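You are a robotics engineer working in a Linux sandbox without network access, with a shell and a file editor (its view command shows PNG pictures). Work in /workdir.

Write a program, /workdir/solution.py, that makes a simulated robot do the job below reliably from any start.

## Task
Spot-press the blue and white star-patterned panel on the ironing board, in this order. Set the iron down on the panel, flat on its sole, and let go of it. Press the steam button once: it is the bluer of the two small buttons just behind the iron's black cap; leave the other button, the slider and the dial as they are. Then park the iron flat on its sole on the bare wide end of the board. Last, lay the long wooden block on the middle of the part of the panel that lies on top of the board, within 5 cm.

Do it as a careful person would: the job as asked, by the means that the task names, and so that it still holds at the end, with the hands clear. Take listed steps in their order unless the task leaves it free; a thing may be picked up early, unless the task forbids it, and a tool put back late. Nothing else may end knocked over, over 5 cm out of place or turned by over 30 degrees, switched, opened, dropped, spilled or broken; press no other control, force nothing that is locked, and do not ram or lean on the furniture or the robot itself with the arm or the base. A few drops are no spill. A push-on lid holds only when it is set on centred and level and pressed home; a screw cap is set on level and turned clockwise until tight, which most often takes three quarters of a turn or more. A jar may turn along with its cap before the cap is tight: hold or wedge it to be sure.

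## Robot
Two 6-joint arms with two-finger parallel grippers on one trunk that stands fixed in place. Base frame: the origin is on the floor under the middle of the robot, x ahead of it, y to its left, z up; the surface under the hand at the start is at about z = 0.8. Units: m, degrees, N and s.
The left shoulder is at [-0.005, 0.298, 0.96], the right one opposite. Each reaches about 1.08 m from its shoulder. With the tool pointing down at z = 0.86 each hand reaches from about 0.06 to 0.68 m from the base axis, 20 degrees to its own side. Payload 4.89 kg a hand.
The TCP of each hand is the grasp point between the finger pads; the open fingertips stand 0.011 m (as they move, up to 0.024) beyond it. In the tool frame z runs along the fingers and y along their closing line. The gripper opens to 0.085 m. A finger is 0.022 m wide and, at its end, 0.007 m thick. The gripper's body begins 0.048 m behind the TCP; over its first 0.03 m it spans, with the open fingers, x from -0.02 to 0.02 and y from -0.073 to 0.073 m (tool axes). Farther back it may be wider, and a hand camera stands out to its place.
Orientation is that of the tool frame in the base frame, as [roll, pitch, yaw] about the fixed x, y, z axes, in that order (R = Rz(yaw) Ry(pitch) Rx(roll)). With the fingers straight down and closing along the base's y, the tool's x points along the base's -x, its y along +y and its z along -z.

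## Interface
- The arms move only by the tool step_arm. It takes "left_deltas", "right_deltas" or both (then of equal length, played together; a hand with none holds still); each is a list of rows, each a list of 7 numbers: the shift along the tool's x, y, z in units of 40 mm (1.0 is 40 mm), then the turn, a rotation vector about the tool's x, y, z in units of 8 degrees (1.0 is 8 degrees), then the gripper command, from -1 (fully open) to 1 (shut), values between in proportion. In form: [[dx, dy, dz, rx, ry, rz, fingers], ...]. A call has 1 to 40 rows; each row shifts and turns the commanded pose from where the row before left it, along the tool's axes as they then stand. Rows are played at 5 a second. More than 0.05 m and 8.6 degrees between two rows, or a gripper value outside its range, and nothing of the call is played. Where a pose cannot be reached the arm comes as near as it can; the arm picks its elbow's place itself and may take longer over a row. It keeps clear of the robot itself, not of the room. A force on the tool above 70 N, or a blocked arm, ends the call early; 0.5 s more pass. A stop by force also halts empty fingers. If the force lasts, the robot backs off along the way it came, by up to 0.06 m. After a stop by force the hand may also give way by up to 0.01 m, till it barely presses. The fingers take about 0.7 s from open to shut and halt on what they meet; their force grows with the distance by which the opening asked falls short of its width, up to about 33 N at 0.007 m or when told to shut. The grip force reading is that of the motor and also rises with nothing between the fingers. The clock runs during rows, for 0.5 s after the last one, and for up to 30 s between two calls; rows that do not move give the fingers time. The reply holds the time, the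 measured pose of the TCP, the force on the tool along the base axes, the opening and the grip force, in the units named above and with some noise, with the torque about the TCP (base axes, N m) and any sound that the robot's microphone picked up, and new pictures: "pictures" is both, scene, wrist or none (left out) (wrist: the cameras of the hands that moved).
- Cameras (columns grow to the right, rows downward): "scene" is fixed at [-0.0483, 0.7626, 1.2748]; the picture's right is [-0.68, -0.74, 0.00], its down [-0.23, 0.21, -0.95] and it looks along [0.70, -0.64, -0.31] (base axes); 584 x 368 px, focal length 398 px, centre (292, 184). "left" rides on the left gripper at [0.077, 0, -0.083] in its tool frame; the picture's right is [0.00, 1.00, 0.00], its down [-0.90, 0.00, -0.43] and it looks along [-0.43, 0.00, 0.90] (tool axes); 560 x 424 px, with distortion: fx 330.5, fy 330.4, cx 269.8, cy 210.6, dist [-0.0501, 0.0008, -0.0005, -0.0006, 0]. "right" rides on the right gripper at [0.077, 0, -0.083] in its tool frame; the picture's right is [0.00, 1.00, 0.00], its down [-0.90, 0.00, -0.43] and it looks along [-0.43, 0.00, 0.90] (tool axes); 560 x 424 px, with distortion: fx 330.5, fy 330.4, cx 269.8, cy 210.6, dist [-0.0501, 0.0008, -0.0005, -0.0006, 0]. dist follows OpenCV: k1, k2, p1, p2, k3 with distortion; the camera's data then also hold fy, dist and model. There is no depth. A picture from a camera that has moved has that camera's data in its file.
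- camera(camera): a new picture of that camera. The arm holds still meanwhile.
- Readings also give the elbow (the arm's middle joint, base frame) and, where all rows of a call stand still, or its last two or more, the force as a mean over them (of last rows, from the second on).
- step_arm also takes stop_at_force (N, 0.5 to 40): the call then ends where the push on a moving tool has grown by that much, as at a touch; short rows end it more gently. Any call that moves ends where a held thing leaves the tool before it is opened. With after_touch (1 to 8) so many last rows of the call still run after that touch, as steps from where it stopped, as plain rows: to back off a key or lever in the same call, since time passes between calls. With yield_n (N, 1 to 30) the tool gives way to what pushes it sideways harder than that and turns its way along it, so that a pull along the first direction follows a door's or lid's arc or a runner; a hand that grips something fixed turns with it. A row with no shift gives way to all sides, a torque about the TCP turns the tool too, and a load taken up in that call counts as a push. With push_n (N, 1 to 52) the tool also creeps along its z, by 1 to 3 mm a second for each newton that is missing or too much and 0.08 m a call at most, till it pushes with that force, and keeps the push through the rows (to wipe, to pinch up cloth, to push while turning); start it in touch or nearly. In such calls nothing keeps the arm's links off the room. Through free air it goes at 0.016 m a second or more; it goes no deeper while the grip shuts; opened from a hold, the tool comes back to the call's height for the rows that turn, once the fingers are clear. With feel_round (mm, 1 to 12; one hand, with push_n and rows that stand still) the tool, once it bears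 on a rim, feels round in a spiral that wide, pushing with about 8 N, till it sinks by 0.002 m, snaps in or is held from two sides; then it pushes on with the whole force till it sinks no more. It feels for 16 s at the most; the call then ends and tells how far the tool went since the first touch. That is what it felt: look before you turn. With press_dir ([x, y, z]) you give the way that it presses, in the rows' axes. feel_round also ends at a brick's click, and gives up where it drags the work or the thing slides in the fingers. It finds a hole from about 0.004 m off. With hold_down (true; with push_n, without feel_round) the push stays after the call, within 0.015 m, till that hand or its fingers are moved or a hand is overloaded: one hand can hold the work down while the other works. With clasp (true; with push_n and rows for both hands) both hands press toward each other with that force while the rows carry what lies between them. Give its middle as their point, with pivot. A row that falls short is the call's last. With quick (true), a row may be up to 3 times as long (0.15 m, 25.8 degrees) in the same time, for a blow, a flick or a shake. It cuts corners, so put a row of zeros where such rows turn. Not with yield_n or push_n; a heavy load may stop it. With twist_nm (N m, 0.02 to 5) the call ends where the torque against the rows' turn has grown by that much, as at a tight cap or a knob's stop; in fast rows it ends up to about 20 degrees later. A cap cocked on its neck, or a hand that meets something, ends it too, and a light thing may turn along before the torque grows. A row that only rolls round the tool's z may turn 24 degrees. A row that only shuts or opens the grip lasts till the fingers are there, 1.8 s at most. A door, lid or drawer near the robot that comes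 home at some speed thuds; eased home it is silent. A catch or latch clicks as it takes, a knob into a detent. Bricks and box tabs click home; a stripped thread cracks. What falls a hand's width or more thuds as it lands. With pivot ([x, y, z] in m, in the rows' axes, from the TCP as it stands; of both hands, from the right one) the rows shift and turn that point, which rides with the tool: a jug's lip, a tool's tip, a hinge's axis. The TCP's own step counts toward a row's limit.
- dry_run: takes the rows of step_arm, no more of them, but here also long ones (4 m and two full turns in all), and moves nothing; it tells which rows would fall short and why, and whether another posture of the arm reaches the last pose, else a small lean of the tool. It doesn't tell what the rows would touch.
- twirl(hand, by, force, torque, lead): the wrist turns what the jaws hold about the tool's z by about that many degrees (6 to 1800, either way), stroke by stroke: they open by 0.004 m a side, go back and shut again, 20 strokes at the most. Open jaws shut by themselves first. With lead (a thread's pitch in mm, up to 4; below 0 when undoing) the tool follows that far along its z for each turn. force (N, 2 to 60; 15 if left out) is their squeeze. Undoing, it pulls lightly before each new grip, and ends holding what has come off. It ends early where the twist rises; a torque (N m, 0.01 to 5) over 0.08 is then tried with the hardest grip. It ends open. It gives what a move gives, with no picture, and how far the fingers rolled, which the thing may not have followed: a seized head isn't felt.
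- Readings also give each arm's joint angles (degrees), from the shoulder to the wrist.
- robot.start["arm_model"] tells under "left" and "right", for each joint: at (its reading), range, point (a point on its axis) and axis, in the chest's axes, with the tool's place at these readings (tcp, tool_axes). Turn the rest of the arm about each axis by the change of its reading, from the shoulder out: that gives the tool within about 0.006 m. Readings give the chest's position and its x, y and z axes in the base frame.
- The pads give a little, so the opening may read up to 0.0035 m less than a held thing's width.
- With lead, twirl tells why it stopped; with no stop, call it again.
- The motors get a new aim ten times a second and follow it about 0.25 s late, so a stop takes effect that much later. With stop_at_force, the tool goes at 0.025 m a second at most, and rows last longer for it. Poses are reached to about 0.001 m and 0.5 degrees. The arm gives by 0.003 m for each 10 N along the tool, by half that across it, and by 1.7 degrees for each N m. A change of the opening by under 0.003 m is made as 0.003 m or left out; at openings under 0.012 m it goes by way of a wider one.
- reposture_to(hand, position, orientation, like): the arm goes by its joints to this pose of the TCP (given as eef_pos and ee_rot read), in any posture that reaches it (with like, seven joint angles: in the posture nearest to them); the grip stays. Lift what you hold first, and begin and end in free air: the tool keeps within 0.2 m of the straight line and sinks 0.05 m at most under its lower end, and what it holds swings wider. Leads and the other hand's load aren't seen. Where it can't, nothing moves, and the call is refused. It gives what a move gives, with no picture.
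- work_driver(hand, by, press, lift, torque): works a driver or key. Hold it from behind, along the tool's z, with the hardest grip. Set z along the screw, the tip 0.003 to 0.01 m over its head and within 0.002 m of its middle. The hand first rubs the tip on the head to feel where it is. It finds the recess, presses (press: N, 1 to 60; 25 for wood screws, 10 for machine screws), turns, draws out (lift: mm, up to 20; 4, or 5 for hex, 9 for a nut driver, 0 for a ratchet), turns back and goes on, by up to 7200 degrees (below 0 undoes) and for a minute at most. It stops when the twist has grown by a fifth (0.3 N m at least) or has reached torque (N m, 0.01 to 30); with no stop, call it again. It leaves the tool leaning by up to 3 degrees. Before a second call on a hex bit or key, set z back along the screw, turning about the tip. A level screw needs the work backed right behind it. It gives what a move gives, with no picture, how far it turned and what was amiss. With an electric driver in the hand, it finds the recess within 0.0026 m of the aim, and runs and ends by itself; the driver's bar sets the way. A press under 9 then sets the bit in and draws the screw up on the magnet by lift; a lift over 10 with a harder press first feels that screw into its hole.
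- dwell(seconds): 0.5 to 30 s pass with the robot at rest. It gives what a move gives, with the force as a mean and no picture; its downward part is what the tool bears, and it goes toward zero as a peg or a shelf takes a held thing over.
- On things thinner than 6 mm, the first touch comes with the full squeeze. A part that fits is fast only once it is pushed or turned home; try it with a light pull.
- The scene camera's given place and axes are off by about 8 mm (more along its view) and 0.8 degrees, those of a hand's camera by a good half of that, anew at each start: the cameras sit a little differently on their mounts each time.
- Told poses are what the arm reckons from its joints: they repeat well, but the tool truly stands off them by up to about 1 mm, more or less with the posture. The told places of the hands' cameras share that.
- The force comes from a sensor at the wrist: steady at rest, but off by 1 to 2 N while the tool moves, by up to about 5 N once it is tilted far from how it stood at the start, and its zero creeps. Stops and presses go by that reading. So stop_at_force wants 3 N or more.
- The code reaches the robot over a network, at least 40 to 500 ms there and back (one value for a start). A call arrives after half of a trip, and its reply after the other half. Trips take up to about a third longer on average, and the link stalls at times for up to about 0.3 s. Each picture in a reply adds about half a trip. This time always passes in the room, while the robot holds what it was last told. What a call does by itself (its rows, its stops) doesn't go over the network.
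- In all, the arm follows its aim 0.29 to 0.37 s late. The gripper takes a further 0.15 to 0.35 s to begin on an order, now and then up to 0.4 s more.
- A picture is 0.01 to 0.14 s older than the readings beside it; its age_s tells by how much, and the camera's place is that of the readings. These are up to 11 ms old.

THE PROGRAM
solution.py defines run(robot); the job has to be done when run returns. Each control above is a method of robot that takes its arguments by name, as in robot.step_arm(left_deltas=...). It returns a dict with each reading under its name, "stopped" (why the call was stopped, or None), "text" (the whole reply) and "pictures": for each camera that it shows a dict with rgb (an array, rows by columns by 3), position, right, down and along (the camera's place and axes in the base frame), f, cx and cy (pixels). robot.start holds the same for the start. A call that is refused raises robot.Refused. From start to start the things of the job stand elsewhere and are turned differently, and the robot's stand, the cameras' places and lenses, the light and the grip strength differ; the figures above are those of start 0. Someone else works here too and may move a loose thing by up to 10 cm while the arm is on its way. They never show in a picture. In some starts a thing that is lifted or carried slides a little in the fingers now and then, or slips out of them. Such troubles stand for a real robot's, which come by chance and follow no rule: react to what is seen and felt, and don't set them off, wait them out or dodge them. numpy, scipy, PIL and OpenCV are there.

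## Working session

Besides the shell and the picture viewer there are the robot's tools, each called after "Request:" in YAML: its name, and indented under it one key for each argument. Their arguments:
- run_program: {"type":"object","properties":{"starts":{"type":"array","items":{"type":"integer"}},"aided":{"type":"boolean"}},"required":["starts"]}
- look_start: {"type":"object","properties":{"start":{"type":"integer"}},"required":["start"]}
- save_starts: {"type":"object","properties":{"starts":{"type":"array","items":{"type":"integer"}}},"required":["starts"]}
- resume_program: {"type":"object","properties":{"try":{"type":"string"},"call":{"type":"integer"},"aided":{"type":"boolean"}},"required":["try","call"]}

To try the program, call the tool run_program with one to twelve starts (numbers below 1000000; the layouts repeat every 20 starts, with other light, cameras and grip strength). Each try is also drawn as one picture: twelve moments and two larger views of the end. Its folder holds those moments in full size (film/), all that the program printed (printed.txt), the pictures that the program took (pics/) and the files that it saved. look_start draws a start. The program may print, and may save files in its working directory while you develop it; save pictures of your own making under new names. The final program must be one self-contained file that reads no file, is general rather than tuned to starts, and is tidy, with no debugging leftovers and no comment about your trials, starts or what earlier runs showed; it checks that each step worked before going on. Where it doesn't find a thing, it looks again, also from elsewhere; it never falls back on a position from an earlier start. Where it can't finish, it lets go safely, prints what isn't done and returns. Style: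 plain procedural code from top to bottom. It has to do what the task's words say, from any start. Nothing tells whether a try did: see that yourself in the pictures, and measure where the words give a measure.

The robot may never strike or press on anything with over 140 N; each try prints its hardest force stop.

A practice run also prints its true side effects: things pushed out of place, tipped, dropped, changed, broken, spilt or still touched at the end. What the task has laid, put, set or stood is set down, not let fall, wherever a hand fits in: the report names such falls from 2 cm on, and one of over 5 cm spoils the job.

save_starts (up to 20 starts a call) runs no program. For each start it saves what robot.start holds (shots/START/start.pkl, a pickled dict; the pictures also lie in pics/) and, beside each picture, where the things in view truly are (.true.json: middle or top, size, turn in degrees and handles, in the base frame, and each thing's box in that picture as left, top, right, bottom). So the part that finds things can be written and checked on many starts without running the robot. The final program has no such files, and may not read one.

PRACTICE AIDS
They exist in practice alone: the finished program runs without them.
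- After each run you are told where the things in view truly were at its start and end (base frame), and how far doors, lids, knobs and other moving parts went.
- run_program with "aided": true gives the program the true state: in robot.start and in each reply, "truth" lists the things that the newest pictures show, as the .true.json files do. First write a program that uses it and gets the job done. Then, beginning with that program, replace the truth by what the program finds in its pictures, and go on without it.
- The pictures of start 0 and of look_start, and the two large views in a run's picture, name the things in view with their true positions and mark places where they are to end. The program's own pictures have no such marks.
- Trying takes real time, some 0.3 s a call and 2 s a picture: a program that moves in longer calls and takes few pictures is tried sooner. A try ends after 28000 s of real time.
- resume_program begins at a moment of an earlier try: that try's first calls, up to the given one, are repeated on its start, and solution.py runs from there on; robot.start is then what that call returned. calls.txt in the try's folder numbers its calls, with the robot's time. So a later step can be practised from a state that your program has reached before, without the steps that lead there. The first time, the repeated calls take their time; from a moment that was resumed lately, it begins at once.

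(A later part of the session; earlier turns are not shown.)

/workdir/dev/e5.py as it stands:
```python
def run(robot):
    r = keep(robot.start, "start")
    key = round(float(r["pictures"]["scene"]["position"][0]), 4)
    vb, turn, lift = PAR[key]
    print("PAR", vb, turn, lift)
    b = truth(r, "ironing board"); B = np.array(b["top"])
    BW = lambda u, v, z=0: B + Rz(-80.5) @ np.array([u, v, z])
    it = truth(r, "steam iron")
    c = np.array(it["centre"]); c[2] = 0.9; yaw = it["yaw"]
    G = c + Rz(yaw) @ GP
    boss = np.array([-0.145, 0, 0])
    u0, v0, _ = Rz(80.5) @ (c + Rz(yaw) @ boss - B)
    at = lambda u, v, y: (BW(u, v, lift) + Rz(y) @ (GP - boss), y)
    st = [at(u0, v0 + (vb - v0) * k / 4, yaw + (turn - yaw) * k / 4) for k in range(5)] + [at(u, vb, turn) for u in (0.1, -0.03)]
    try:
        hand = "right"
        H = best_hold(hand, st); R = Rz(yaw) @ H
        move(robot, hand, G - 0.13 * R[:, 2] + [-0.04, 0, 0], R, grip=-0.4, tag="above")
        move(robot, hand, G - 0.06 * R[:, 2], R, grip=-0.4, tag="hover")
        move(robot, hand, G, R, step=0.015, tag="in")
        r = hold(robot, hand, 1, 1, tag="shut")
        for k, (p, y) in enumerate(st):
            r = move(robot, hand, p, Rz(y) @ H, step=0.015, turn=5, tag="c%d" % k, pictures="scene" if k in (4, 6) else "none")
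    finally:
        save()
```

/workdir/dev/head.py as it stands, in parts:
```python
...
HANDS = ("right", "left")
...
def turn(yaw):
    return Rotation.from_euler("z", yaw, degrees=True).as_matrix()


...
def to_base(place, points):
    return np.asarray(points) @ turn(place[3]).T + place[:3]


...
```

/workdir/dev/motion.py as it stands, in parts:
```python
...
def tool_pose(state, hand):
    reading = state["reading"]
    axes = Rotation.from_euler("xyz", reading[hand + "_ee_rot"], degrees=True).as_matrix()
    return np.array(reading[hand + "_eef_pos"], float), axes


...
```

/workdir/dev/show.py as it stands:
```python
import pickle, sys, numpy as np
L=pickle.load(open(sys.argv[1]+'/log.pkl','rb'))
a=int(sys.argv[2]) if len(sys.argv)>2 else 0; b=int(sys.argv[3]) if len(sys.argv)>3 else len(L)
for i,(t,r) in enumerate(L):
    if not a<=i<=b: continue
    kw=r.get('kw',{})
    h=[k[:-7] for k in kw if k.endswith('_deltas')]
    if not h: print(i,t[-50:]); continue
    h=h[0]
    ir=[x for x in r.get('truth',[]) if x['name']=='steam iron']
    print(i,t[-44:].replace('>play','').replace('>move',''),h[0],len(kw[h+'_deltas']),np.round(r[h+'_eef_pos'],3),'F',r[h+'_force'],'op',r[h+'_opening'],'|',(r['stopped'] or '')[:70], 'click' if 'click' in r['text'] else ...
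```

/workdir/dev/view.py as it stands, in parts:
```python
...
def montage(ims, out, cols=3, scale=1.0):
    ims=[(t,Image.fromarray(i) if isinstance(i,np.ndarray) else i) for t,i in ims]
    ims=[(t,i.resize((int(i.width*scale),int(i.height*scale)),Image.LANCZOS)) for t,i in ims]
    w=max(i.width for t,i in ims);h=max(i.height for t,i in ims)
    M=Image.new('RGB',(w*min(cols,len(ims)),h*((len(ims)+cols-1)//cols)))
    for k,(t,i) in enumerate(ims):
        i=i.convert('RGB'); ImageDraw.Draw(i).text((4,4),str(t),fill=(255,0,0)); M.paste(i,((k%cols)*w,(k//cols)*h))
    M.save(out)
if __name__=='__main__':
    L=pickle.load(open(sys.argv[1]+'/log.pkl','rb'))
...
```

View /workdir/runs/008_start24/film.png

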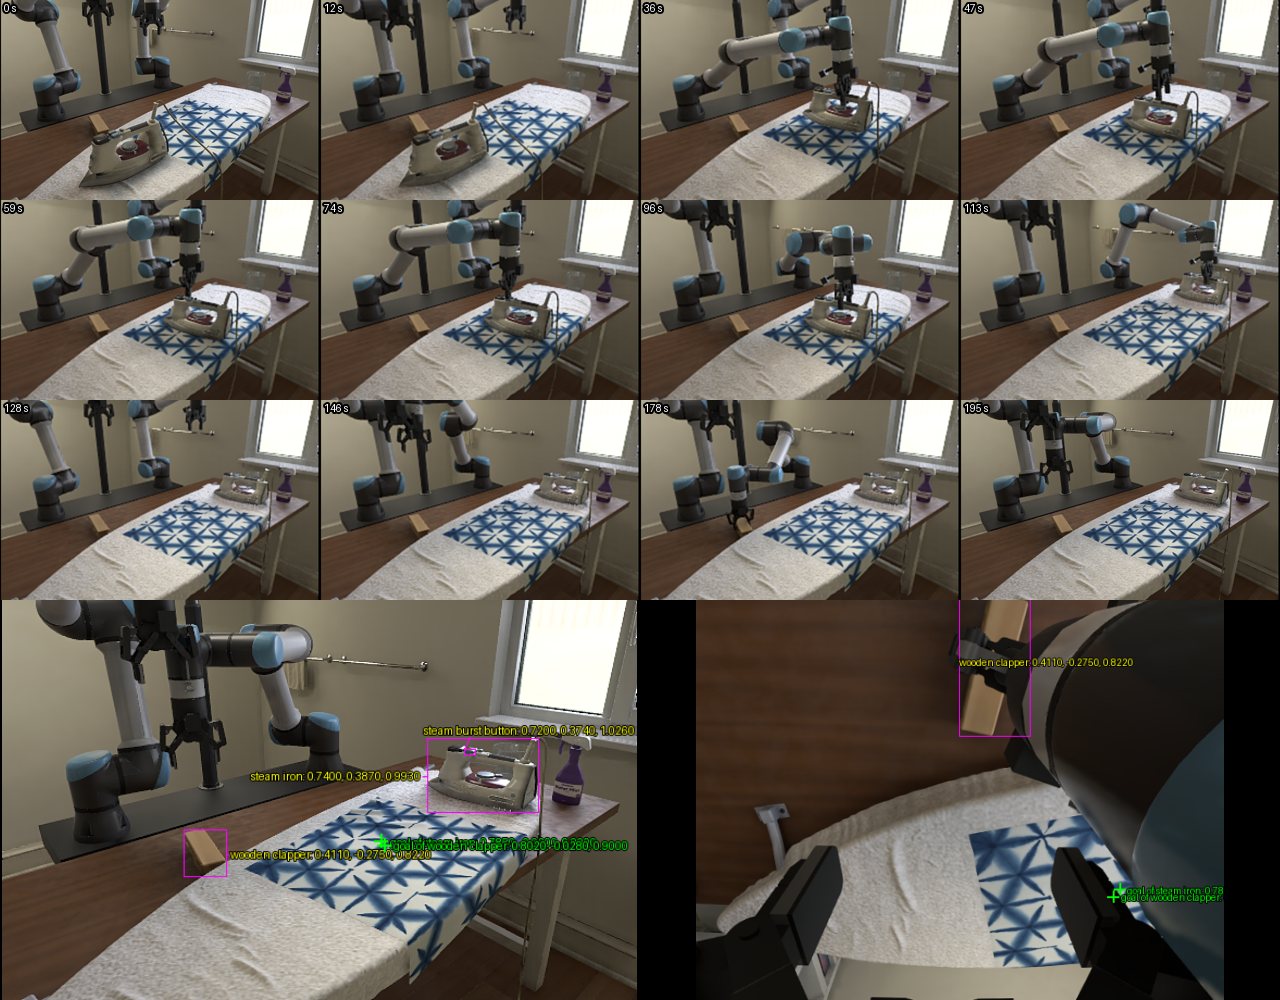

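```bash
cd /workdir/dev; python3 show.py ../runs/008_start32 62 74 | cut -c1-170; cat > ../solution.py <<'EOF'
import numpy as np
def run(robot):
    z0 = robot.start["right_eef_pos"][2]
    def step(d, n=1, **kw):
        r = robot.step_arm(right_deltas=[[0, 0, d / 0.04, 0, 0, 0, 1.0]] * n, pictures="none", **kw)
        print(round((z0 - r["right_eef_pos"][2]) * 1000, 1), r["right_force"][2], "C" if "click" in r["text"] else "", (r["stopped"] or "")[32:70], end=" | ")
        return r
    step(0.0005, 30, stop_at_force=3)
    for k in range(24):
        r = step(0.0003)
        if r["stopped"] or r["right_force"][2] > 14: break
    step(-0.005, 4)
EOF
```

```text
62 run>lay_block>travel>go r 21 [ 0.377 -0.156  0.946] F [0.2, 0.3, 0.3] op 0.0852 |   
63 blockcheck:right
64 run>lay_block>go r 4 [ 0.377 -0.156  0.875] F [0.7, 0.2, 0.3] op 0.0852 |   
65 run>lay_block r 10 [ 0.377 -0.156  0.854] F [0.6, 0.4, 0.8] op 0.0852 | stopped in row 7 (right hand): the force on the tool changed by as muc  
66 run>lay_block>let_go>set_grip r 1 [ 0.377 -0.156  0.855] F [0.6, 0.0, 0.4] op 0.0852 |   
67 run>lay_block>let_go>set_grip r 2 [ 0.377 -0.156  0.855] F [0.3, -0.2, 0.3] op 0.0852 |   
68 run>lay_block>let_go r 4 [ 0.378 -0.156  0.904] F [0.4, -0.2, -0.8] op 0.0852 |   
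69 run>lay_block>find_block>travel>go r 17 [ 0.359 -0.171  1.268] F [0.3, 0.5, -0.2] op 0.0852 |   
70 block:right
71 run>lay_block>use>rest>travel>go r 6 [ 0.46  -0.338  1.26 ] F [0.5, 0.2, 0.1] op 0.0852 |   
72 run>lay_block>travel>go l 22 [ 0.33  -0.136  0.945] F [-0.1, 0.4, 0.5] op 0.0852 |   
73 blockcheck:left
74 run>lay_block>go l 4 [ 0.33  -0.136  0.876] F [-0.2, -0.2, 0.0] op 0.0852 |   
```

Request:
resume_program:
  try: "008_start26"
  call: 27

```text
start 26: the program ran to its end; ended at 86 s after 16 calls; force stops 1, the hardest at 70 N; side effects: none; picture: runs/009_start26/film.png
truly, at the start (base frame, m): steam iron middle [0.845, -0.408, 0.993], turned -90.0 degrees; ironing board top [0.785, -0.02, 0.9], turned -81.0 degrees; steam burst button middle [0.855, -0.43, 1.026], slid to -0.0 (shut 0.0, open 0.005); ironing board wide end top [0.7, 0.39, 0.9], turned -81.0 degrees; wooden clapper middle [0.387, 0.201, 0.822], turned -93.0 degrees
truly, at the end (base frame, m): steam iron middle [0.816, -0.053, 0.994], turned -161.0 degrees; ironing board top [0.785, -0.02, 0.9], turned -81.0 degrees; steam burst button middle [0.798, -0.069, 1.027], slid to -0.0 (shut 0.0, open 0.005); ironing board wide end top [0.7, 0.39, 0.9], turned -81.0 degrees; wooden clapper middle [0.387, 0.201, 0.822], turned -93.0 degrees; spray button middle [0.792, -0.051, 1.027], slid to -0.0 (shut 0.0, open 0.005); iron filler cap middle [0.756, -0.073, 1.028], turned -161.0 degrees; heat dial middle [0.842, -0.042, 0.966], turned to 0.0 degrees (shut 0.0, open 120.0); star pattern fabric panel middle [0.834, -0.018, 0.896], its own corners [[0.571, 0.176, 0.903], [0.668, -0.307, 0.901], [1.027, -0.224, 0.813], [0.966, 0.265, 0.848]],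 87% lying open; cutting mat middle [0.622, 0.156, 0.801], turned -80.0 degrees
truly, parts that move: steam burst button slides from 0 (shut) to 5 (open) mm: -0 at the start, -0 to 1.6 on the way, -0 at the end; steam slider slides from 0 (shut) to 12 (open) mm: 12 at the start, 12 to 12 on the way, 12 at the end; spray button slides from 0 (shut) to 5 (open) mm: -0 at the start, -0 to -0 on the way, -0 at the end; heat dial turns from 0 (shut) to 120 (open) degrees: 0 at the start, 0 to 0 on the way, 0 at the end
7.7 1.9  the force on the tool changed by as mu | 7.8 1.9   | 7.8 2.7   | 7.8 2.5   | 7.8 2.3   | 8.7 3.5   | 8.7 3.2   | 8.7 3.2   | 9.2 4.1   | 9.2 4.2   | 9.7 4.2   | 9.7 4.6   | 9.9 4.7   | 9.9 4.9   | 8.3 3.8 C he force on the tool passed its limit  | -9.8 0.1   |
```

```bash
cd /workdir/dev; python3 - <<'EOF'
import pickle, numpy as np
from scipy.spatial.transform import Rotation as R
for run,ss in (('007',(0,1,3,7,9,15)),('008',(22,24,25,26,28,30,31,32,33,34,36,37))):
  for s in ss:
    L=pickle.load(open(f'../runs/{run}_start{s}/log.pkl','rb'))
    i=[i for i,(t,r) in enumerate(L) if t.startswith('ironcheckGS')][0]
    T={x['name']:x for x in L[i][1]['truth']}
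    b=np.array(T['steam burst button']['centre']); yaw=T['steam iron']['yaw']
    Z=R.from_euler('z',yaw,degrees=True).as_matrix()
    out=[]
    for t,r in L[i+1:i+4]:
        A=R.from_euler('xyz',r['right_ee_rot'],degrees=True).as_matrix()
        tip=np.array(r['right_eef_pos'])+0.024*A[:,2]
        out.append(f"{np.round(Z.T@(tip-b)*1000,1)} {(r['stopped'] or '')[11:18]}{'L' if 'limit' in (r['stopped'] or '') else ''}")
    print(s,np.round(Z.T@A[:,2],2),*out)
print(T['steam burst button'])
L=pickle.load(open(f'../runs/008_start26/log.pkl','rb')); print(L[28][1]['stopped'])
EOF
```

```text
0 [ 0.  0. -1.] [-0.6  2.4 12.7]  [-0.5  2.6  0.4]  [-1.   2.3 26.9] 
1 [-0.12  0.   -0.99] [-3.7  3.6 14.8]  [-5.3  3.4  2.3]  [-4.3  2.7 28.4] 
3 [-0.15 -0.   -0.99] [-3.8  2.8 13.9]  [-2.9  3.4  0.8]  [-3.5  2.2 28.6] 
7 [-0.08 -0.   -1.  ] [-4.8  1.7 13.8]  [-5.2  1.6  1.9]  [-5.3  1.5 27.5] 
9 [-0.14  0.   -0.99] [-4.2  2.  14.7]  [-2.3  2.3  2. ]  [-4.   1.2 28.8] 
15 [ 0.   -0.01 -1.  ] [-0.6  2.8 13. ]  [-0.2  3.3  0.7]  [-1.2  1.5 27.6] 
22 [-0.14  0.   -0.99] [-4.7  2.3 14.8]  [-2.8  1.7  1.8]  [-2.4  1.8  3.3] row 15 
24 [-0.01 -0.   -1.  ] [ 0.3  2.8 13.1]  [0.6 3.2 0.9]  [0.3 3.2 2.3] row 24 
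25 [-0.01  0.   -1.  ] [-1.2  1.8 13. ]  [-0.8  2.7  0.1]  [-0.7  2.4  2.3] row 10 L
26 [ 0. -0. -1.] [-0.7  2.  12.6]  [-0.   2.5  4.3] row 32 L [-0.6  2.  29.1] 
28 [-0.09  0.   -1.  ] [-4.3  1.6 13.8]  [-5.6  1.2  2.4]  [-5.5  1.1  3.7] row 10 
30 [-0.16  0.   -0.99] [-3.9  1.7 15. ]  [-3.4  1.6  1.8]  [-2.   2.3  3.5] row 25 
31 [ 0. -0. -1.] [-0.8  2.  13.7]  [-0.5  1.9  0.6]  [-0.4  2.2  2.6] row 8 (L
32 [-0.01  0.   -1.  ] [-0.8  1.5 12.6]  [-0.2  1.8  0.5]  [-0.6  1.6  2.5] row 18 
33 [-0.01 -0.   -1.  ] [-0.8  1.5 13. ]  [-0.2  1.6 -0.1]  [-0.2  1.3  1.3] row 24 
34 [ 0. -0. -1.] [-0.5  1.6 13.4]  [-0.6  1.6  0.1]  [-0.7  1.7  0.8] row 13 L
36 [-0.11 -0.   -0.99] [-4.7  1.7 13.8]  [-6.   1.5  2. ]  [-5.5  1.6  3.9] row 16 L
37 [-0.01 -0.   -1.  ] [ 0.3  2.  13.7]  [0.5 2.1 0.6]  [0.9 2.1 2.6] row 20 L
{'name': 'steam burst button', 'centre': [0.807, -0.07, 1.027], 'handles': [[0.807, -0.07, 1.032]], 'moves': 'slides', 'axis': [0.0, 0.0, -1.0], 'now': -0.0, 'shut_open': [0.0, 0.005]}
stopped in row 32 (right hand): the force on the tool passed its limit at 70 N (the readings are from after the stop); the commanded pose is now the measured one
```

```bash
cd /workdir/dev; cat > ../solution.py <<'EOF'
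import numpy as np
from scipy.spatial.transform import Rotation as R
def run(robot):
    p0 = np.array(robot.start["right_eef_pos"]); A = R.from_euler("xyz", robot.start["right_ee_rot"], degrees=True).as_matrix()
    r = robot.start
    def rows(d, n, g=1.0, **kw):
        return robot.step_arm(right_deltas=[[float(v) for v in (*(np.array(d) / n / 0.04), 0, 0, 0, g)]] * n, pictures="none", **kw)
    for dx, dy in ((0, 0), (0, 0), (0.002, 0), (-0.002, 0), (0, 0.002), (0, -0.002), (0, -0.004), (0.004, 0)):
        r = rows(A.T @ (p0 - r["right_eef_pos"]) + [dx, dy, 0], 2)
        r = rows(A.T @ (p0 - r["right_eef_pos"]) + [dx, dy, 0], 2)
        r = rows([0, 0, 0.0145], 30)
        print((dx, dy), np.round(A.T @ (r["right_eef_pos"] - p0) * 1000, 1), r["right_force"], r["text"].count("click"), (r["stopped"] or "")[11:17], r["right_opening"])
    rows([0, 0, -0.02], 4)
EOF
```

```text
(no output)
```

Request:
resume_program:
  try: "008_start26"
  call: 27

```text
start 26: the program ran to its end; ended at 143 s after 25 calls; force stops 0; side effects: none; picture: runs/010_start26/film.png
truly, at the start (base frame, m): steam iron middle [0.845, -0.408, 0.993], turned -90.0 degrees; ironing board top [0.785, -0.02, 0.9], turned -81.0 degrees; steam burst button middle [0.855, -0.43, 1.026], slid to -0.0 (shut 0.0, open 0.005); ironing board wide end top [0.7, 0.39, 0.9], turned -81.0 degrees; wooden clapper middle [0.387, 0.201, 0.822], turned -93.0 degrees
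truly, at the end (base frame, m): steam iron middle [0.813, -0.039, 0.994], turned -166.0 degrees; ironing board top [0.785, -0.02, 0.9], turned -81.0 degrees; steam burst button middle [0.793, -0.054, 1.027], slid to -0.0 (shut 0.0, open 0.005); ironing board wide end top [0.7, 0.39, 0.9], turned -81.0 degrees; wooden clapper middle [0.387, 0.201, 0.822], turned -93.0 degrees; steam slider middle [0.816, -0.038, 1.031], slid to 0.012 (shut 0.0, open 0.012); spray button middle [0.789, -0.035, 1.027], slid to -0.0 (shut 0.0, open 0.005); iron filler cap middle [0.751, -0.054, 1.028], turned -166.0 degrees; heat dial middle [0.839, -0.03, 0.966], turned to 0.0 degrees (shut 0.0, open 120.0); star pattern fabric panel middle [0.834, -0.018, 0.896], its own corners [[0.571, 0.176, 0.903], [0.668, -0.307, 0.901], [1.027, -0.224, 0.813], [0.966, 0.265, 0.848]], 87% lying open; cutting mat middle [0.622, 0.156, 0.801], turned -80.0 degrees
truly, parts that move: steam burst button slides from 0 (shut) to 5 (open) mm: -0 at the start, -0 to 3.8 on the way, -0 at the end; spray button slides from 0 (shut) to 5 (open) mm: -0 at the start, -0 to -0 on the way, -0 at the end; heat dial turns from 0 (shut) to 120 (open) degrees: 0 at the start, 0 to 0 on the way, 0 at the end; steam slider slides from 0 (shut) to 12 (open) mm: 12 at the start, 12 to 12 on the way, 12 at the end
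(0, 0) [ 0.6 -0.5 11.6] [-0.1, -0.3, 6.4] 1  0.0
(0, 0) [ 0.4 -0.3 11.7] [-0.2, -0.4, 5.4] 1  0.0
(0.002, 0) [ 2.7 -1.2 11.4] [-1.4, -3.0, 6.2] 1  0.0
(-0.002, 0) [-1.4 -0.7 11.1] [-1.4, -3.4, 5.5] 1  0.0
(0, 0.002) [ 0.8  1.4 11.4] [-2.8, -2.3, 6.1] 1  0.0
(0, -0.002) [ 0.5 -2.4 14.7] [0.0, -0.4, 0.6] 1  0.0
(0, -0.004) [ 0.4 -4.4 15.6] [0.0, 0.0, 0.8] 0  0.0
(0.004, 0) [ 4.5 -0.1 14.1] [-0.1, -0.6, 0.8] 0  0.0
```

```bash
cd /workdir/dev; python3 - <<'EOF'
import pickle, numpy as np
for run,ss in (('007',(0,1,3,7,9,15)),('008',(22,24,25,26,28,30,31,32,33,34,36,37))):
  for s in ss:
    L=pickle.load(open(f'../runs/{run}_start{s}/log.pkl','rb'))
    i=[i for i,(t,r) in enumerate(L) if t.startswith('ironcheckGS')][0]
    seq=[]
    for j in [k for k in range(i) if L[k][0].startswith('iron:')][-1:]+[i]+[k for k in range(i+1,len(L)) if L[k][0].startswith('iron')][:3]:
        T={x['name']:x for x in L[j][1]['truth']}['steam iron']
        seq.append(f"{T['centre']} {T['yaw']:.0f}")
    print(s,*seq[1:3], '|', seq[0][:15], seq[-1][:15])
EOF
python3 - <<'EOF'
from PIL import Image
import glob
fs=sorted(glob.glob('/workdir/runs/010_start26/film/*'))
print(fs)
EOF
```

```text
0 [0.815, -0.054, 0.994] -160 [0.815, -0.054, 0.994] -161 | [0.815, -0.054, [0.815, -0.054,
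1 [0.867, -0.054, 0.994] -161 [0.867, -0.054, 0.994] -161 | [0.867, -0.054, [0.867, -0.054,
3 [0.876, -0.051, 0.994] -161 [0.877, -0.05, 0.994] -161 | [0.876, -0.051, [0.877, -0.05, 
7 [0.858, -0.056, 0.994] -161 [0.858, -0.056, 0.994] -161 | [0.858, -0.056, [0.858, -0.056,
9 [0.874, -0.052, 0.994] -161 [0.874, -0.052, 0.994] -161 | [0.874, -0.052, [0.874, -0.052,
15 [0.81, -0.054, 0.994] -161 [0.81, -0.053, 0.994] -161 | [0.81, -0.054,  [0.81, -0.053, 
22 [0.874, -0.053, 0.994] -161 [0.875, -0.053, 0.994] -161 | [0.874, -0.053, [0.875, -0.053,
24 [0.817, -0.053, 0.994] -161 [0.818, -0.051, 0.994] -161 | [0.817, -0.053, [0.818, -0.051,
25 [0.824, -0.052, 0.994] -160 [0.824, -0.051, 0.994] -161 | [0.824, -0.052, [0.824, -0.051,
26 [0.816, -0.053, 0.994] -160 [0.816, -0.053, 0.994] -161 | [0.816, -0.053, [0.816, -0.053,
28 [0.859, -0.056, 0.994] -161 [0.858, -0.056, 0.994] -161 | [0.859, -0.056, [0.858, -0.056,
30 [0.876, -0.052, 0.994] -161 [0.876, -0.052, 0.994] -161 | [0.876, -0.052, [0.876, -0.052,
31 [0.816, -0.052, 0.994] -160 [0.816, -0.052, 0.994] -161 | [0.816, -0.052, [0.816, -0.052,
32 [0.815, -0.052, 0.994] -161 [0.816, -0.051, 0.994] -161 | [0.815, -0.052, [0.816, -0.051,
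33 [0.816, -0.053, 0.994] -161 [0.816, -0.053, 0.994] -161 | [0.816, -0.053, [0.816, -0.053,
34 [0.809, -0.055, 0.994] -160 [0.809, -0.055, 0.994] -160 | [0.809, -0.055, [0.809, -0.055,
36 [0.863, -0.054, 0.994] -160 [0.864, -0.053, 0.994] -161 | [0.863, -0.054, [0.864, -0.053,
37 [0.824, -0.053, 0.994] -160 [0.825, -0.053, 0.994] -161 | [0.824, -0.053, [0.825, -0.053,
['/workdir/runs/010_start26/film/00_61s.png', '/workdir/runs/010_start26/film/01_72s.png', '/workdir/runs/010_start26/film/02_82s.png', '/workdir/runs/010_start26/film/03_82s.png', '/workdir/runs/010_start26/film/04_92s.png', '/workdir/runs/010_start26/film/05_101s.png', '/workdir/runs/010_start26/film/06_111s.png', '/workdir/runs/010_start26/film/07_121s.png', '/workdir/runs/010_start26/film/08_131s.png', '/workdir/runs/010_start26/film/09_131s.png', '/workdir/runs/010_start26/film/10_141s.png', '/workdir/runs/010_start26/film/11_143s.png']
```

View /workdir/runs/010_start26/film.png

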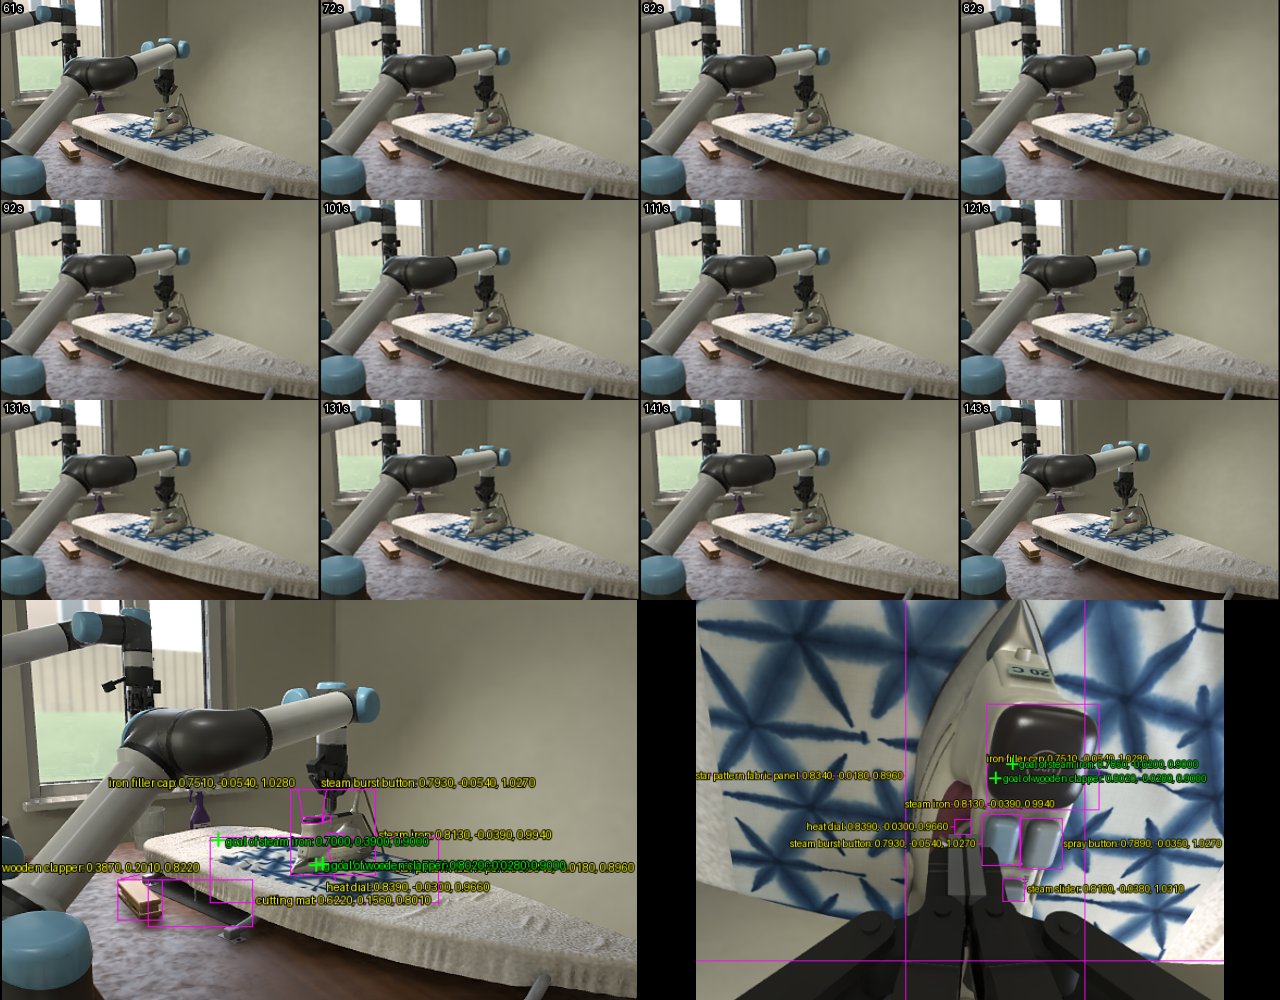

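```bash
cd /workdir/dev; cat > see1.py <<'EOF'

# ---------------------------------------------------------------- seeing

def project(view, points):
    """Pixels of base-frame points, and whether each lies within the camera's field."""
    local = (np.asarray(points) - view["position"]) @ view["axes"]
    depth = np.maximum(local[..., 2], 1e-3)
    x, y = np.clip(local[..., 0] / depth, -2, 2), np.clip(local[..., 1] / depth, -2, 2)
    k1, k2, p1, p2, k3 = view["dist"]
    r2 = x * x + y * y
    radial = 1 + r2 * (k1 + r2 * (k2 + r2 * k3))
    column = view["cx"] + view["f"] * (x * radial + 2 * p1 * x * y + p2 * (r2 + 2 * x * x))
    row = view["cy"] + view["fy"] * (y * radial + 2 * p2 * x * y + p1 * (r2 + 2 * y * y))
    return np.stack([column, row], axis=-1)


def sample(view, image, points):
    """The image's values at a grid of points, and which of the points are in clear view."""
    pixels = project(view, points).astype(np.float32)
    values = cv2.remap(image, pixels, None, cv2.INTER_LINEAR, borderMode=cv2.BORDER_REPLICATE)
    return values, cv2.remap(view["clear"], pixels, None, cv2.INTER_NEAREST) > 0


def camera_view(picture):
    rgb = picture["rgb"].astype(np.float32)
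    return {
        "rgb": rgb, "clear": np.ones(rgb.shape[:2], np.uint8),
        "position": np.array(picture["position"], float),
        "axes": np.column_stack([picture["right"], picture["down"], picture["along"]]),
        "f": picture["f"], "fy": picture.get("fy", picture["f"]), "cx": picture["cx"], "cy": picture["cy"],
        "dist": picture.get("dist", np.zeros(5)),
    }


def in_frame(view, origin, axes):
    """The view with its camera told in the frame that has this origin and these axes."""
    return {**view, "position": (view["position"] - origin) @ axes, "axes": axes.T @ view["axes"]}


def brightness(view):
    return np.log(cv2.GaussianBlur(view["rgb"].max(axis=2), (0, 0), 0.8) + 20.0)


def edge(start, end, count, outward):
    """Points along a straight edge, each with the direction from its dark to its light side."""
    points = np.linspace(start, end, count)
    return np.hstack([points, np.tile(outward, (count, 1))])


def fit_outline(view, image, outline, place, reaches):
    """Moves a place until its outline lies on the image's edges.

    Gives the place and the share of the outline's visible points that then lie on an edge.
    """
    start = place = np.array(place, float)
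    for reach in reaches:
        offsets = np.linspace(-reach, reach, 41)
        points, outward = to_base(place, outline[:, :3]), outline[:, 3:] @ turn(place[3]).T
        values, clear = sample(view, image, points[:, None] + offsets[:, None] * outward[:, None])
        across = (project(view, points + 0.001 * outward) - project(view, points)) / 0.001
        scale = np.linalg.norm(across, axis=1)
        rise = np.gradient(values, offsets, axis=1) / scale[:, None]
        best = np.argmax(rise * (1 - 0.5 * (offsets / reach) ** 2), axis=1)
        visible = clear.all(axis=1)
        found = visible & (rise[np.arange(len(best)), best] > EDGE_RISE)
        if found.sum() < 12:
            return place, 0.0
        target = project(view, points + offsets[best, None] * outward)[found]
        along = project(view, points + 0.001 * np.cross(outward, outline_up(outline, place)))[found] - project(view, points)[found]
        normal = along[:, ::-1] * [1, -1] / np.linalg.norm(along, axis=1, keepdims=True)
EOF
echo
```

```text
(no output)
```

```bash
cd /workdir/dev; cat > see1.py <<'EOF'

# ---------------------------------------------------------------- seeing

def project(view, points):
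    """The pixels of points in the view's frame."""
    local = (np.asarray(points) - view["position"]) @ view["axes"]
    x, y = np.moveaxis(np.clip(local[..., :2] / np.maximum(local[..., 2:], 1e-3), -2, 2), -1, 0)
    k1, k2, p1, p2, k3 = view["dist"]
    r2 = x * x + y * y
    radial = 1 + r2 * (k1 + r2 * (k2 + r2 * k3))
    column = view["cx"] + view["f"] * (x * radial + 2 * p1 * x * y + p2 * (r2 + 2 * x * x))
    row = view["cy"] + view["fy"] * (y * radial + 2 * p2 * x * y + p1 * (r2 + 2 * y * y))
    return np.stack([column, row], axis=-1)


def sample(view, image, pixels):
    """The image's values at a grid of pixels, and which of them are in clear view."""
    pixels = pixels.astype(np.float32)
    values = cv2.remap(image, pixels, None, cv2.INTER_LINEAR, borderMode=cv2.BORDER_REPLICATE)
    return values, cv2.remap(view["clear"], pixels, None, cv2.INTER_NEAREST) > 0


def seen_from(view, origin, axes):
    """The view with its camera told in the frame that has this origin and these axes."""
    return {**view, "position": (view["position"] - origin) @ axes, "axes": axes.T @ view["axes"]}


def hand_view(reading, hand):
    """A hand camera's picture, with the camera's told place in the tool's frame."""
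    picture = reading["pictures"][hand]
    view = {
        "rgb": picture["rgb"].astype(np.float32), "clear": np.ones(picture["rgb"].shape[:2], np.uint8),
        "position": np.array(picture["position"]), "axes": np.column_stack([picture["right"], picture["down"], picture["along"]]),
        "f": picture["f"], "fy": picture.get("fy", picture["f"]), "cx": picture["cx"], "cy": picture["cy"],
        "dist": picture.get("dist", np.zeros(5)),
    }
    return seen_from(view, *tool_pose({"reading": reading}, hand))


def brightness(view):
    return np.log(cv2.GaussianBlur(view["rgb"].max(axis=2), (0, 0), 0.8) + 20.0)


def strokes(corners, length):
    """A line through corners, cut into short strokes. An outline's dark side is on their left."""
    corners = np.asarray(corners, float)
    run_length = np.r_[0.0, np.cumsum(np.linalg.norm(np.diff(corners, axis=0), axis=1))]
    cuts = np.linspace(0.0, run_length[-1], int(round(run_length[-1] / length)) + 1)
    points = np.column_stack([np.interp(cuts, run_length, column) for column in corners.T])
    return np.stack([points[:-1], points[1:]], axis=1)


def fit_outline(view, image, outline, place, reaches):
    """Moves a place until its outline lies on the image's edges, looking within each reach in turn.

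    Gives the place and the share of the visible strokes that then lie on an edge.
    """
    start = place = np.array(place, float)
    middles = outline.mean(axis=1)
    for reach in reaches:
        ends = project(view, to_base(place, outline))
        along = ends[:, 1] - ends[:, 0]
        normal = along[:, ::-1] * [-1, 1] / np.maximum(np.linalg.norm(along, axis=1, keepdims=True), 1e-6)
        scale = view["f"] / np.linalg.norm(to_base(place, middles) - view["position"], axis=1)
        steps = np.linspace(-1.0, 1.0, 61)
        offsets = np.maximum(reach * scale, 2.5)[:, None] * steps
        pixels = ends.mean(axis=1)[:, None] + offsets[..., None] * normal[:, None]
        values, clear = sample(view, image, pixels)
        rise = np.gradient(values, axis=1) / np.gradient(offsets, axis=1) * clear
        best = (np.arange(len(outline)), np.argmax(rise * (1 - 0.5 * steps ** 2), axis=1))
        visible = clear[:, len(steps) // 2]
        found = visible & (rise[best] > EDGE_RISE) & (np.abs(steps[best[1]]) < 1.0)
        if found.sum() < 15:
            return place, 0.0

        def misfit(trial):
            gap = project(view, to_base(trial, middles[found])) - pixels[best][found]
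            return np.r_[np.sum(gap * normal[found], axis=1), (trial - start) / PLACE_SPREAD]

        fit = least_squares(misfit, place, x_scale=PLACE_SPREAD, loss="cauchy", f_scale=max(0.7, 0.25 * reach * scale.mean()))
        place = fit.x
    on_edge = np.abs(fit.fun[:-4]) < np.maximum(1.5, 0.0015 * scale[found])
    return place, on_edge.sum() / visible.sum()


def finger_outline():
    """The edges of the open fingertips that the hand's camera sees against the room."""
    inner, tip = 0.0425, FINGER_TIP_OPEN
    corners = np.array([[0.011, inner + 0.007, tip], [0.011, inner, tip], [-0.011, inner, tip], [-0.011, inner, tip - 0.034]])
    one = np.concatenate([strokes(corners[k:k + 2], 0.001)[1:-1] for k in range(3)])
    return np.concatenate([one, one[:, ::-1] * [1, -1, 1]])
EOF
cat > data.py <<'EOF'
import pickle, glob, numpy as np
def logs(pat='00[78]'):
    for d in sorted(glob.glob(f'/workdir/runs/{pat}_start*')):
        yield d.split('/')[-1], pickle.load(open(d+'/log.pkl','rb'))
def load(*files):
    g={}
    src=''.join(open('/workdir/dev/'+f).read() for f in files)
    exec(compile(src,'prog','exec'),g)
    return g
def tplace(r,name):
    for t in r.get('truth',[]):
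        if t['name']==name: return np.array([t['centre'][0],t['centre'][1],t['foot_top_z'][0],t['yaw']])
EOF
cat > t1.py <<'EOF'
from data import *; from view import montage; import cv2
g=load('head.py','motion.py','see1.py'); g.update(EDGE_RISE=0.03,PLACE_SPREAD=np.array([0.01,0.01,0.01,5.0]),FINGER_TIP_OPEN=0.0105); globals().update(g)
ims=[]
for n,L in logs('008'):
    for h in HANDS:
        out=[]
        for t,r in L:
            if t in('survey:'+h,'resurvey:'+h):
                v=hand_view(r,h)
                p,s=fit_outline(v,brightness(v),finger_outline(),np.zeros(4),(0.012,0.008,0.004,0.002,0.001))
                out.append(f"{np.round(p*[1000,1000,1000,1],1)} {s:.2f}")
                if t.startswith('survey'):
                    im=cv2.resize(r['pictures'][h]['rgb'],None,fx=2,fy=2)
                    for q in project(v,to_base(p,finger_outline().mean(1))): cv2.circle(im,tuple(int(x) for x in q*2+1),1,(0,255,0),-1)
                    ims.append((n+h,im[480:]))
        print(n,h,*out)
montage(ims[:12],'m.png',2,0.75)
EOF
python3 t1.py
```

```text
008_start22 right [ 4.4  4.6 -2.6  0.7] 0.93 [ 4.6  4.6 -2.7  0.7] 0.92
008_start22 left [ 3.6  7.  -5.3 -0. ] 0.90 [ 3.   6.7 -4.6  0. ] 0.90
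008_start24 right [ 0.3 -1.9  5.5  0.6] 0.95 [ 0.2 -1.7  5.3  0.5] 0.95
008_start24 left [-0.4 -2.5  8.3 -0.4] 0.90 [-0.2 -2.8  8.5 -0.4] 0.91
008_start25 right [-1.6 -0.8 -4.  -0.6] 0.94 [-1.8 -0.8 -4.4 -0.7] 0.93
008_start25 left [-1.   4.1  1.4 -0.2] 0.89 [-1.5  4.4  1.3 -0.2] 0.90
008_start26 right [ 1.6  4.8 -0.9  0.3] 0.89 [ 1.3  4.8 -0.3  0.2] 0.90
008_start26 left [-0.1 -0.8  1.9  0.4] 0.90 [ 0.1 -0.5  2.1  0.4] 0.90
008_start28 right [-5.3  1.3  4.1 -0.2] 0.92 [-5.6  1.1  4.4 -0.4] 0.96
008_start28 left [ 1.2 -2.5  1.  -0.1] 0.91 [ 1.2 -2.4  0.9 -0.1] 0.93
008_start30 right [-3.7 -0.9 -5.9 -0.3] 0.96 [-3.2 -0.7 -5.7 -0.3] 0.95
008_start30 left [2.3 0.4 0.1 0.1] 0.90 [ 2.5  0.5 -0.   0.1] 0.90
008_start31 right [-0.7 -0.6  0.3 -0.1] 0.91 [-0.4 -0.9  0.6 -0.1] 0.92
008_start31 left [ 3.9 -0.7 -2.3  0. ] 0.90 [ 3.8 -0.6 -2.3 -0.1] 0.89
008_start32 right [-1.5  2.3 -2.2  0. ] 0.90 [-1.4  2.4 -2.3  0. ] 0.91
008_start32 left [-1.8  0.5 -5.1 -0.1] 0.89 [-1.8  0.3 -4.7 -0.2] 0.90
008_start33 right [ 3.4 -0.4 -8.8  0.1] 0.90 [ 3.2 -0.4 -9.3  0.1] 0.93
008_start33 left [ 0.3 -1.8  3.   0.1] 0.91 [ 0.4 -1.7  3.1  0.1] 0.91
008_start34 right [-1.6 -0.7  0.2  0.3] 0.90 [-1.7 -0.2  0.   0.2] 0.91
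008_start34 left [ 4.5  3.3 -1.5 -0.5] 0.90 [ 3.9  3.  -1.1 -0.6] 0.90
008_start36 right [ 6.  -1.3 -3.9  0.2] 0.93 [ 6.2 -1.6 -4.   0.3] 0.93
008_start36 left [  2.8  -3.2 -11.   -0.8] 0.89 [  2.8  -3.3 -11.   -0.7] 0.89
008_start37 right [ 2.2  1.7  4.1 -0.8] 0.94 [ 2.3  1.4  3.7 -0.8] 0.93
008_start37 left [5.9 3.2 1.  0.5] 0.91 [6.1 3.3 1.4 0.5] 0.90
```

View /workdir/dev/m.png

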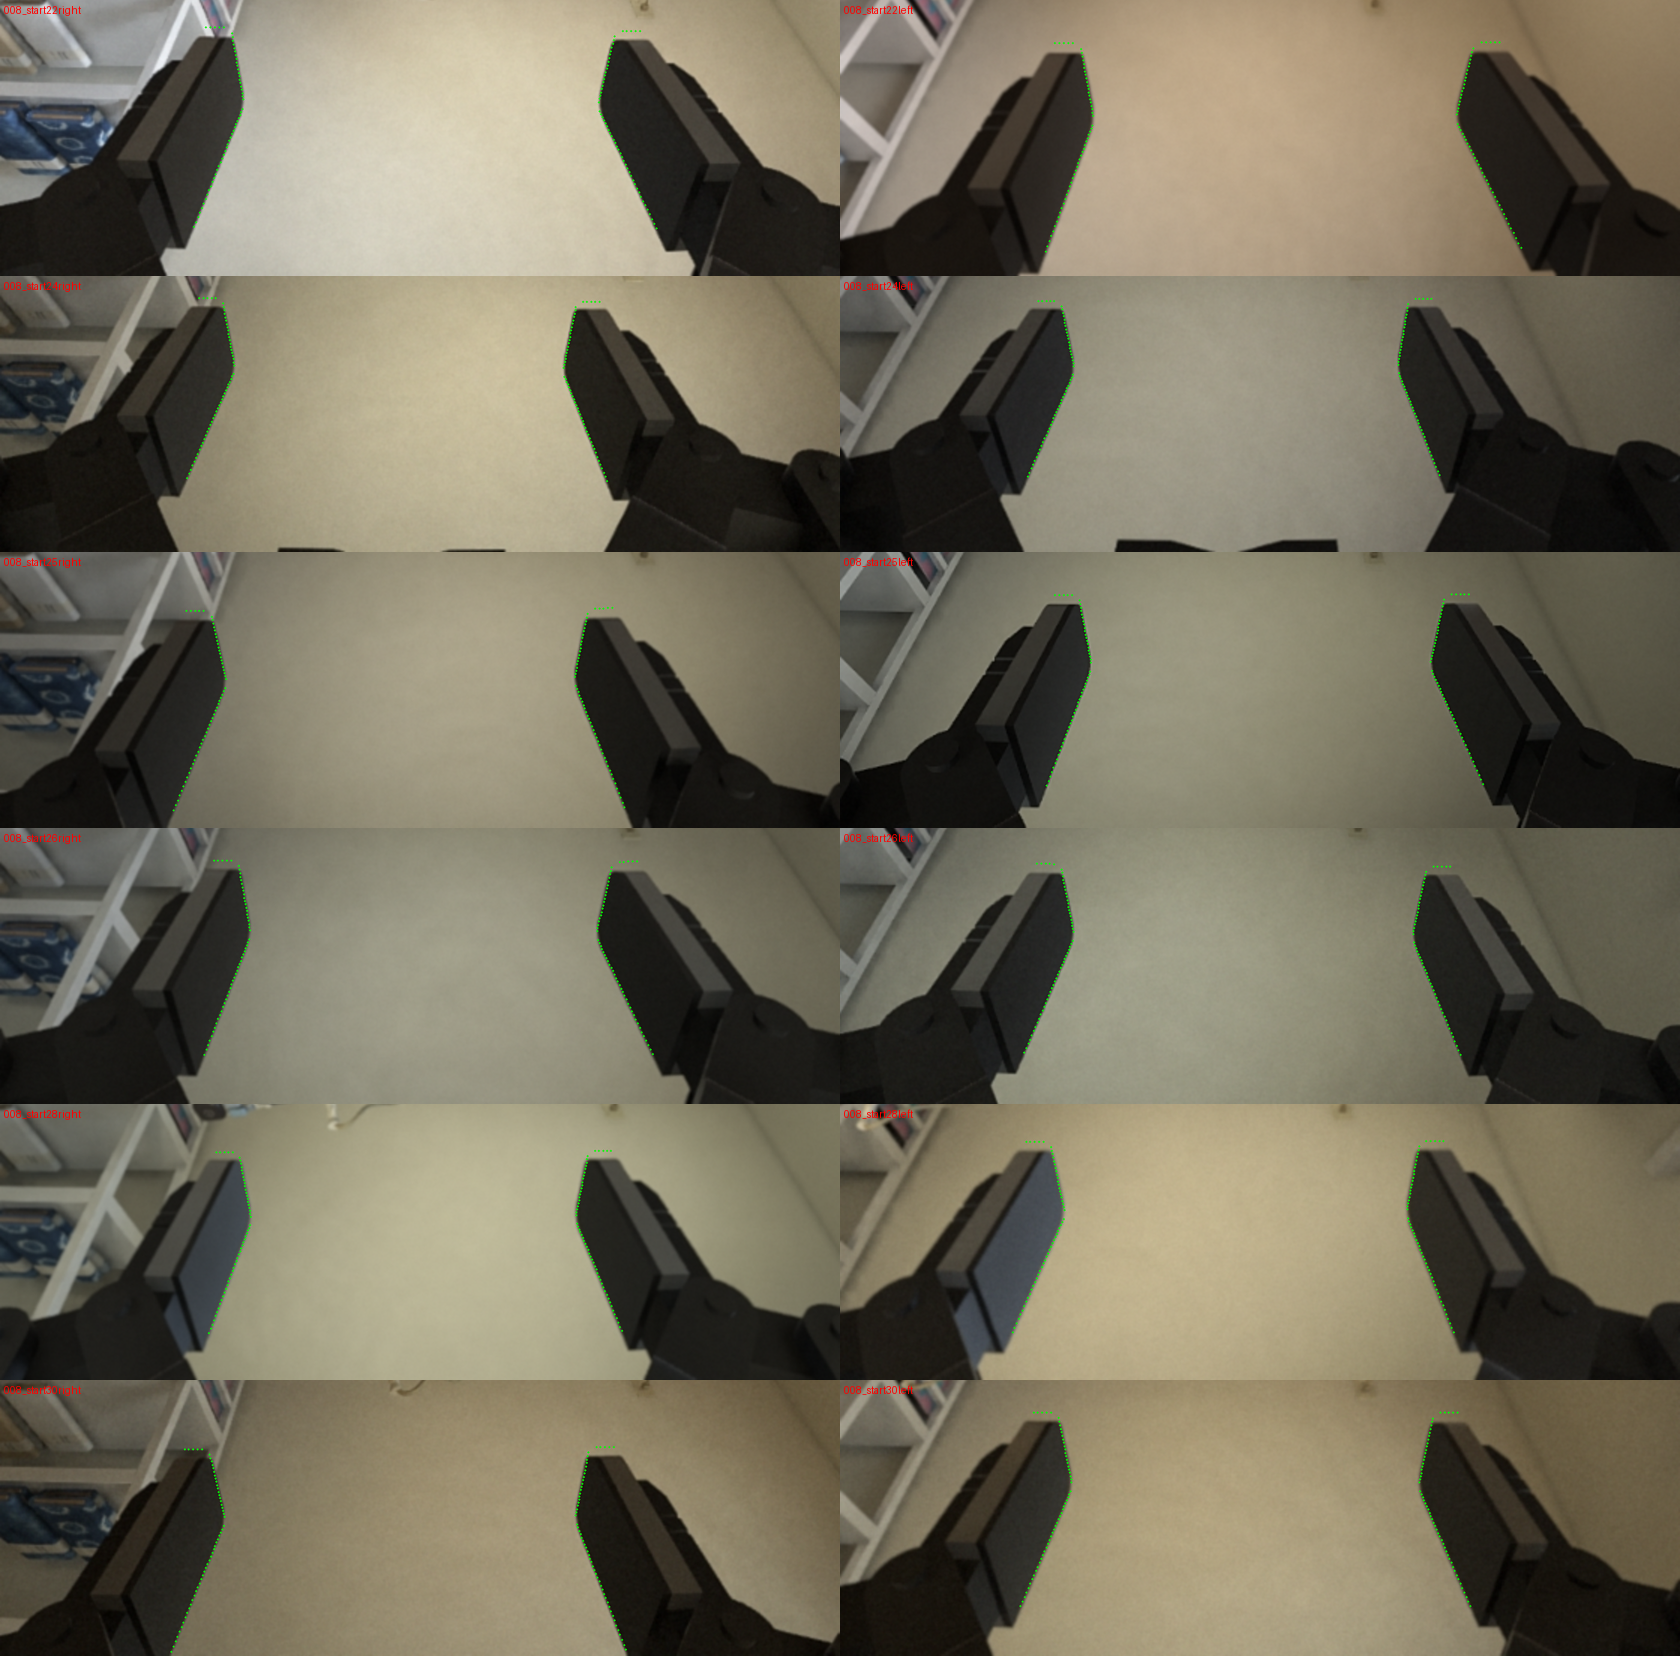

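```bash
cd /workdir/dev; python3 - <<'EOF'
s=open('see1.py').read()
i=s.index('def finger_outline')
s=s[:i]+'''def finger_outline():
    """The edges of the open fingertips as the hand's camera sees them, in the tool's frame."""
    end = strokes([[0.0098, 0.0485, 0.0093], [0.0098, 0.0435, 0.0093]], 0.0005)
    tip = strokes([[0.007, 0.0425, 0.0105], [-0.007, 0.0425, 0.0105]], 0.001)
    side = strokes([[-0.011, 0.0425, 0.006], [-0.011, 0.0425, -0.022]], 0.0015)
    one = np.concatenate([end, tip, side])
    return np.concatenate([one, one[:, ::-1] * [1, -1, 1]])


def clear_of_fingers(view, opening):
    """A mask of the pixels that the gripper does not hide. The view is in the tool's frame."""
    clear = np.ones(view["rgb"].shape[:2], np.uint8)
    tip = 0.012 if opening > 0.08 else 0.026
    for side in (1, -1):
        corners = [[x, side * y, z] for x in (-0.013, 0.013) for y, z in (
            (opening / 2 - 0.002, tip), (opening / 2 + 0.012, tip), (opening / 2 - 0.002, tip - 0.04), (0.02, -0.048), (0.085, -0.048))]
        cv2.fillConvexPoly(clear, cv2.convexHull(project(view, corners).astype(np.int32)), 0)
    body = [[x, y, -0.046] for x in (-0.03, 0.03) for y in (-0.08, 0.08)]
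    clear[int(project(view, [-0.02, 0.0, -0.046])[1]):] = 0
    return clear


def true_view(reading, hand, mount):
    """A hand camera's picture in the base frame, corrected by how the camera sits on its mount."""
    view = seen_from(hand_view(reading, hand), mount[:3], turn(mount[3]))
    view["clear"] = clear_of_fingers(view, reading[hand + "_opening"])
    point, axes = tool_pose({"reading": reading}, hand)
    return seen_from(view, -point @ axes, axes.T)
'''
open('see1.py','w').write(s)
EOF
cat > t2.py <<'EOF'
from data import *; from view import montage; import cv2, geo
g=load('head.py','motion.py','see1.py'); g.update(EDGE_RISE=0.03,PLACE_SPREAD=np.array([0.01,0.01,0.01,5.0])); globals().update(g)
def mounts(L):
    M={}
    for t,r in L:
        if t.startswith('survey'):
            h=t.split(':')[1]; v=hand_view(r,h)
            M[h],s=fit_outline(v,brightness(v),finger_outline(),np.zeros(4),(0.015,0.01,0.006,0.003,0.0015,0.001))
            M[h+'s']=s
    return M
if __name__=='__main__':
    acc={}; ms=[]; masks=[]
    for n,L in logs():
        M=mounts(L); ms+=[np.r_[M[h],M[h+'s']] for h in HANDS]
        for t,r in L:
            if t.startswith('iron'):
                h=t.split(':')[1]; v=true_view(r,h,M[h]); P=tplace(r,'steam iron')
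                X=np.stack(np.meshgrid(np.arange(0.10,-0.12,-0.00025),np.arange(0.04,-0.04,-0.00025),[0.129],indexing='ij'),-1)[:,:,0]
                im,c=sample(v,v['rgb'],project(v,to_base(P,X)))
                a=acc.setdefault(t,[0,0]); a[0]=a[0]+im*c[...,None]; a[1]=a[1]+c
                if n=='008_start36' and len(masks)<6: masks.append((t,(v['rgb']*(0.5+0.5*v['clear'][...,None])+60*(1-v['clear'][...,None])*np.array([1,0,0])).astype(np.uint8)))
    ms=np.array(ms)*[1000,1000,1000,1,1]; print(ms.mean(0).round(2),ms.std(0).round(2),ms[:,4].min())
    ims=[]
    for t,(a,c) in sorted(acc.items()):
        im=(a/np.maximum(c,1)[...,None]*1.4).clip(0,255).astype(np.uint8)
        for k in range(0,im.shape[0],40):
            im[k,::4]=(0,255,255); cv2.putText(im,str(100-k//4),(2,k-2),0,0.4,(255,0,0))
        im[::4,::40]=(0,255,255)
        ims.append((t,im))
    montage([ims[i] for i in (1,3,4,6,5)],'m.png',5,1); montage(masks,'m2.png',3,0.6)
EOF
python3 t2.py
```

```text
[ 1.3  -0.08 -0.74  0.24  0.99] [2.78 2.77 5.13 1.34 0.04] 0.7441860465116279
```

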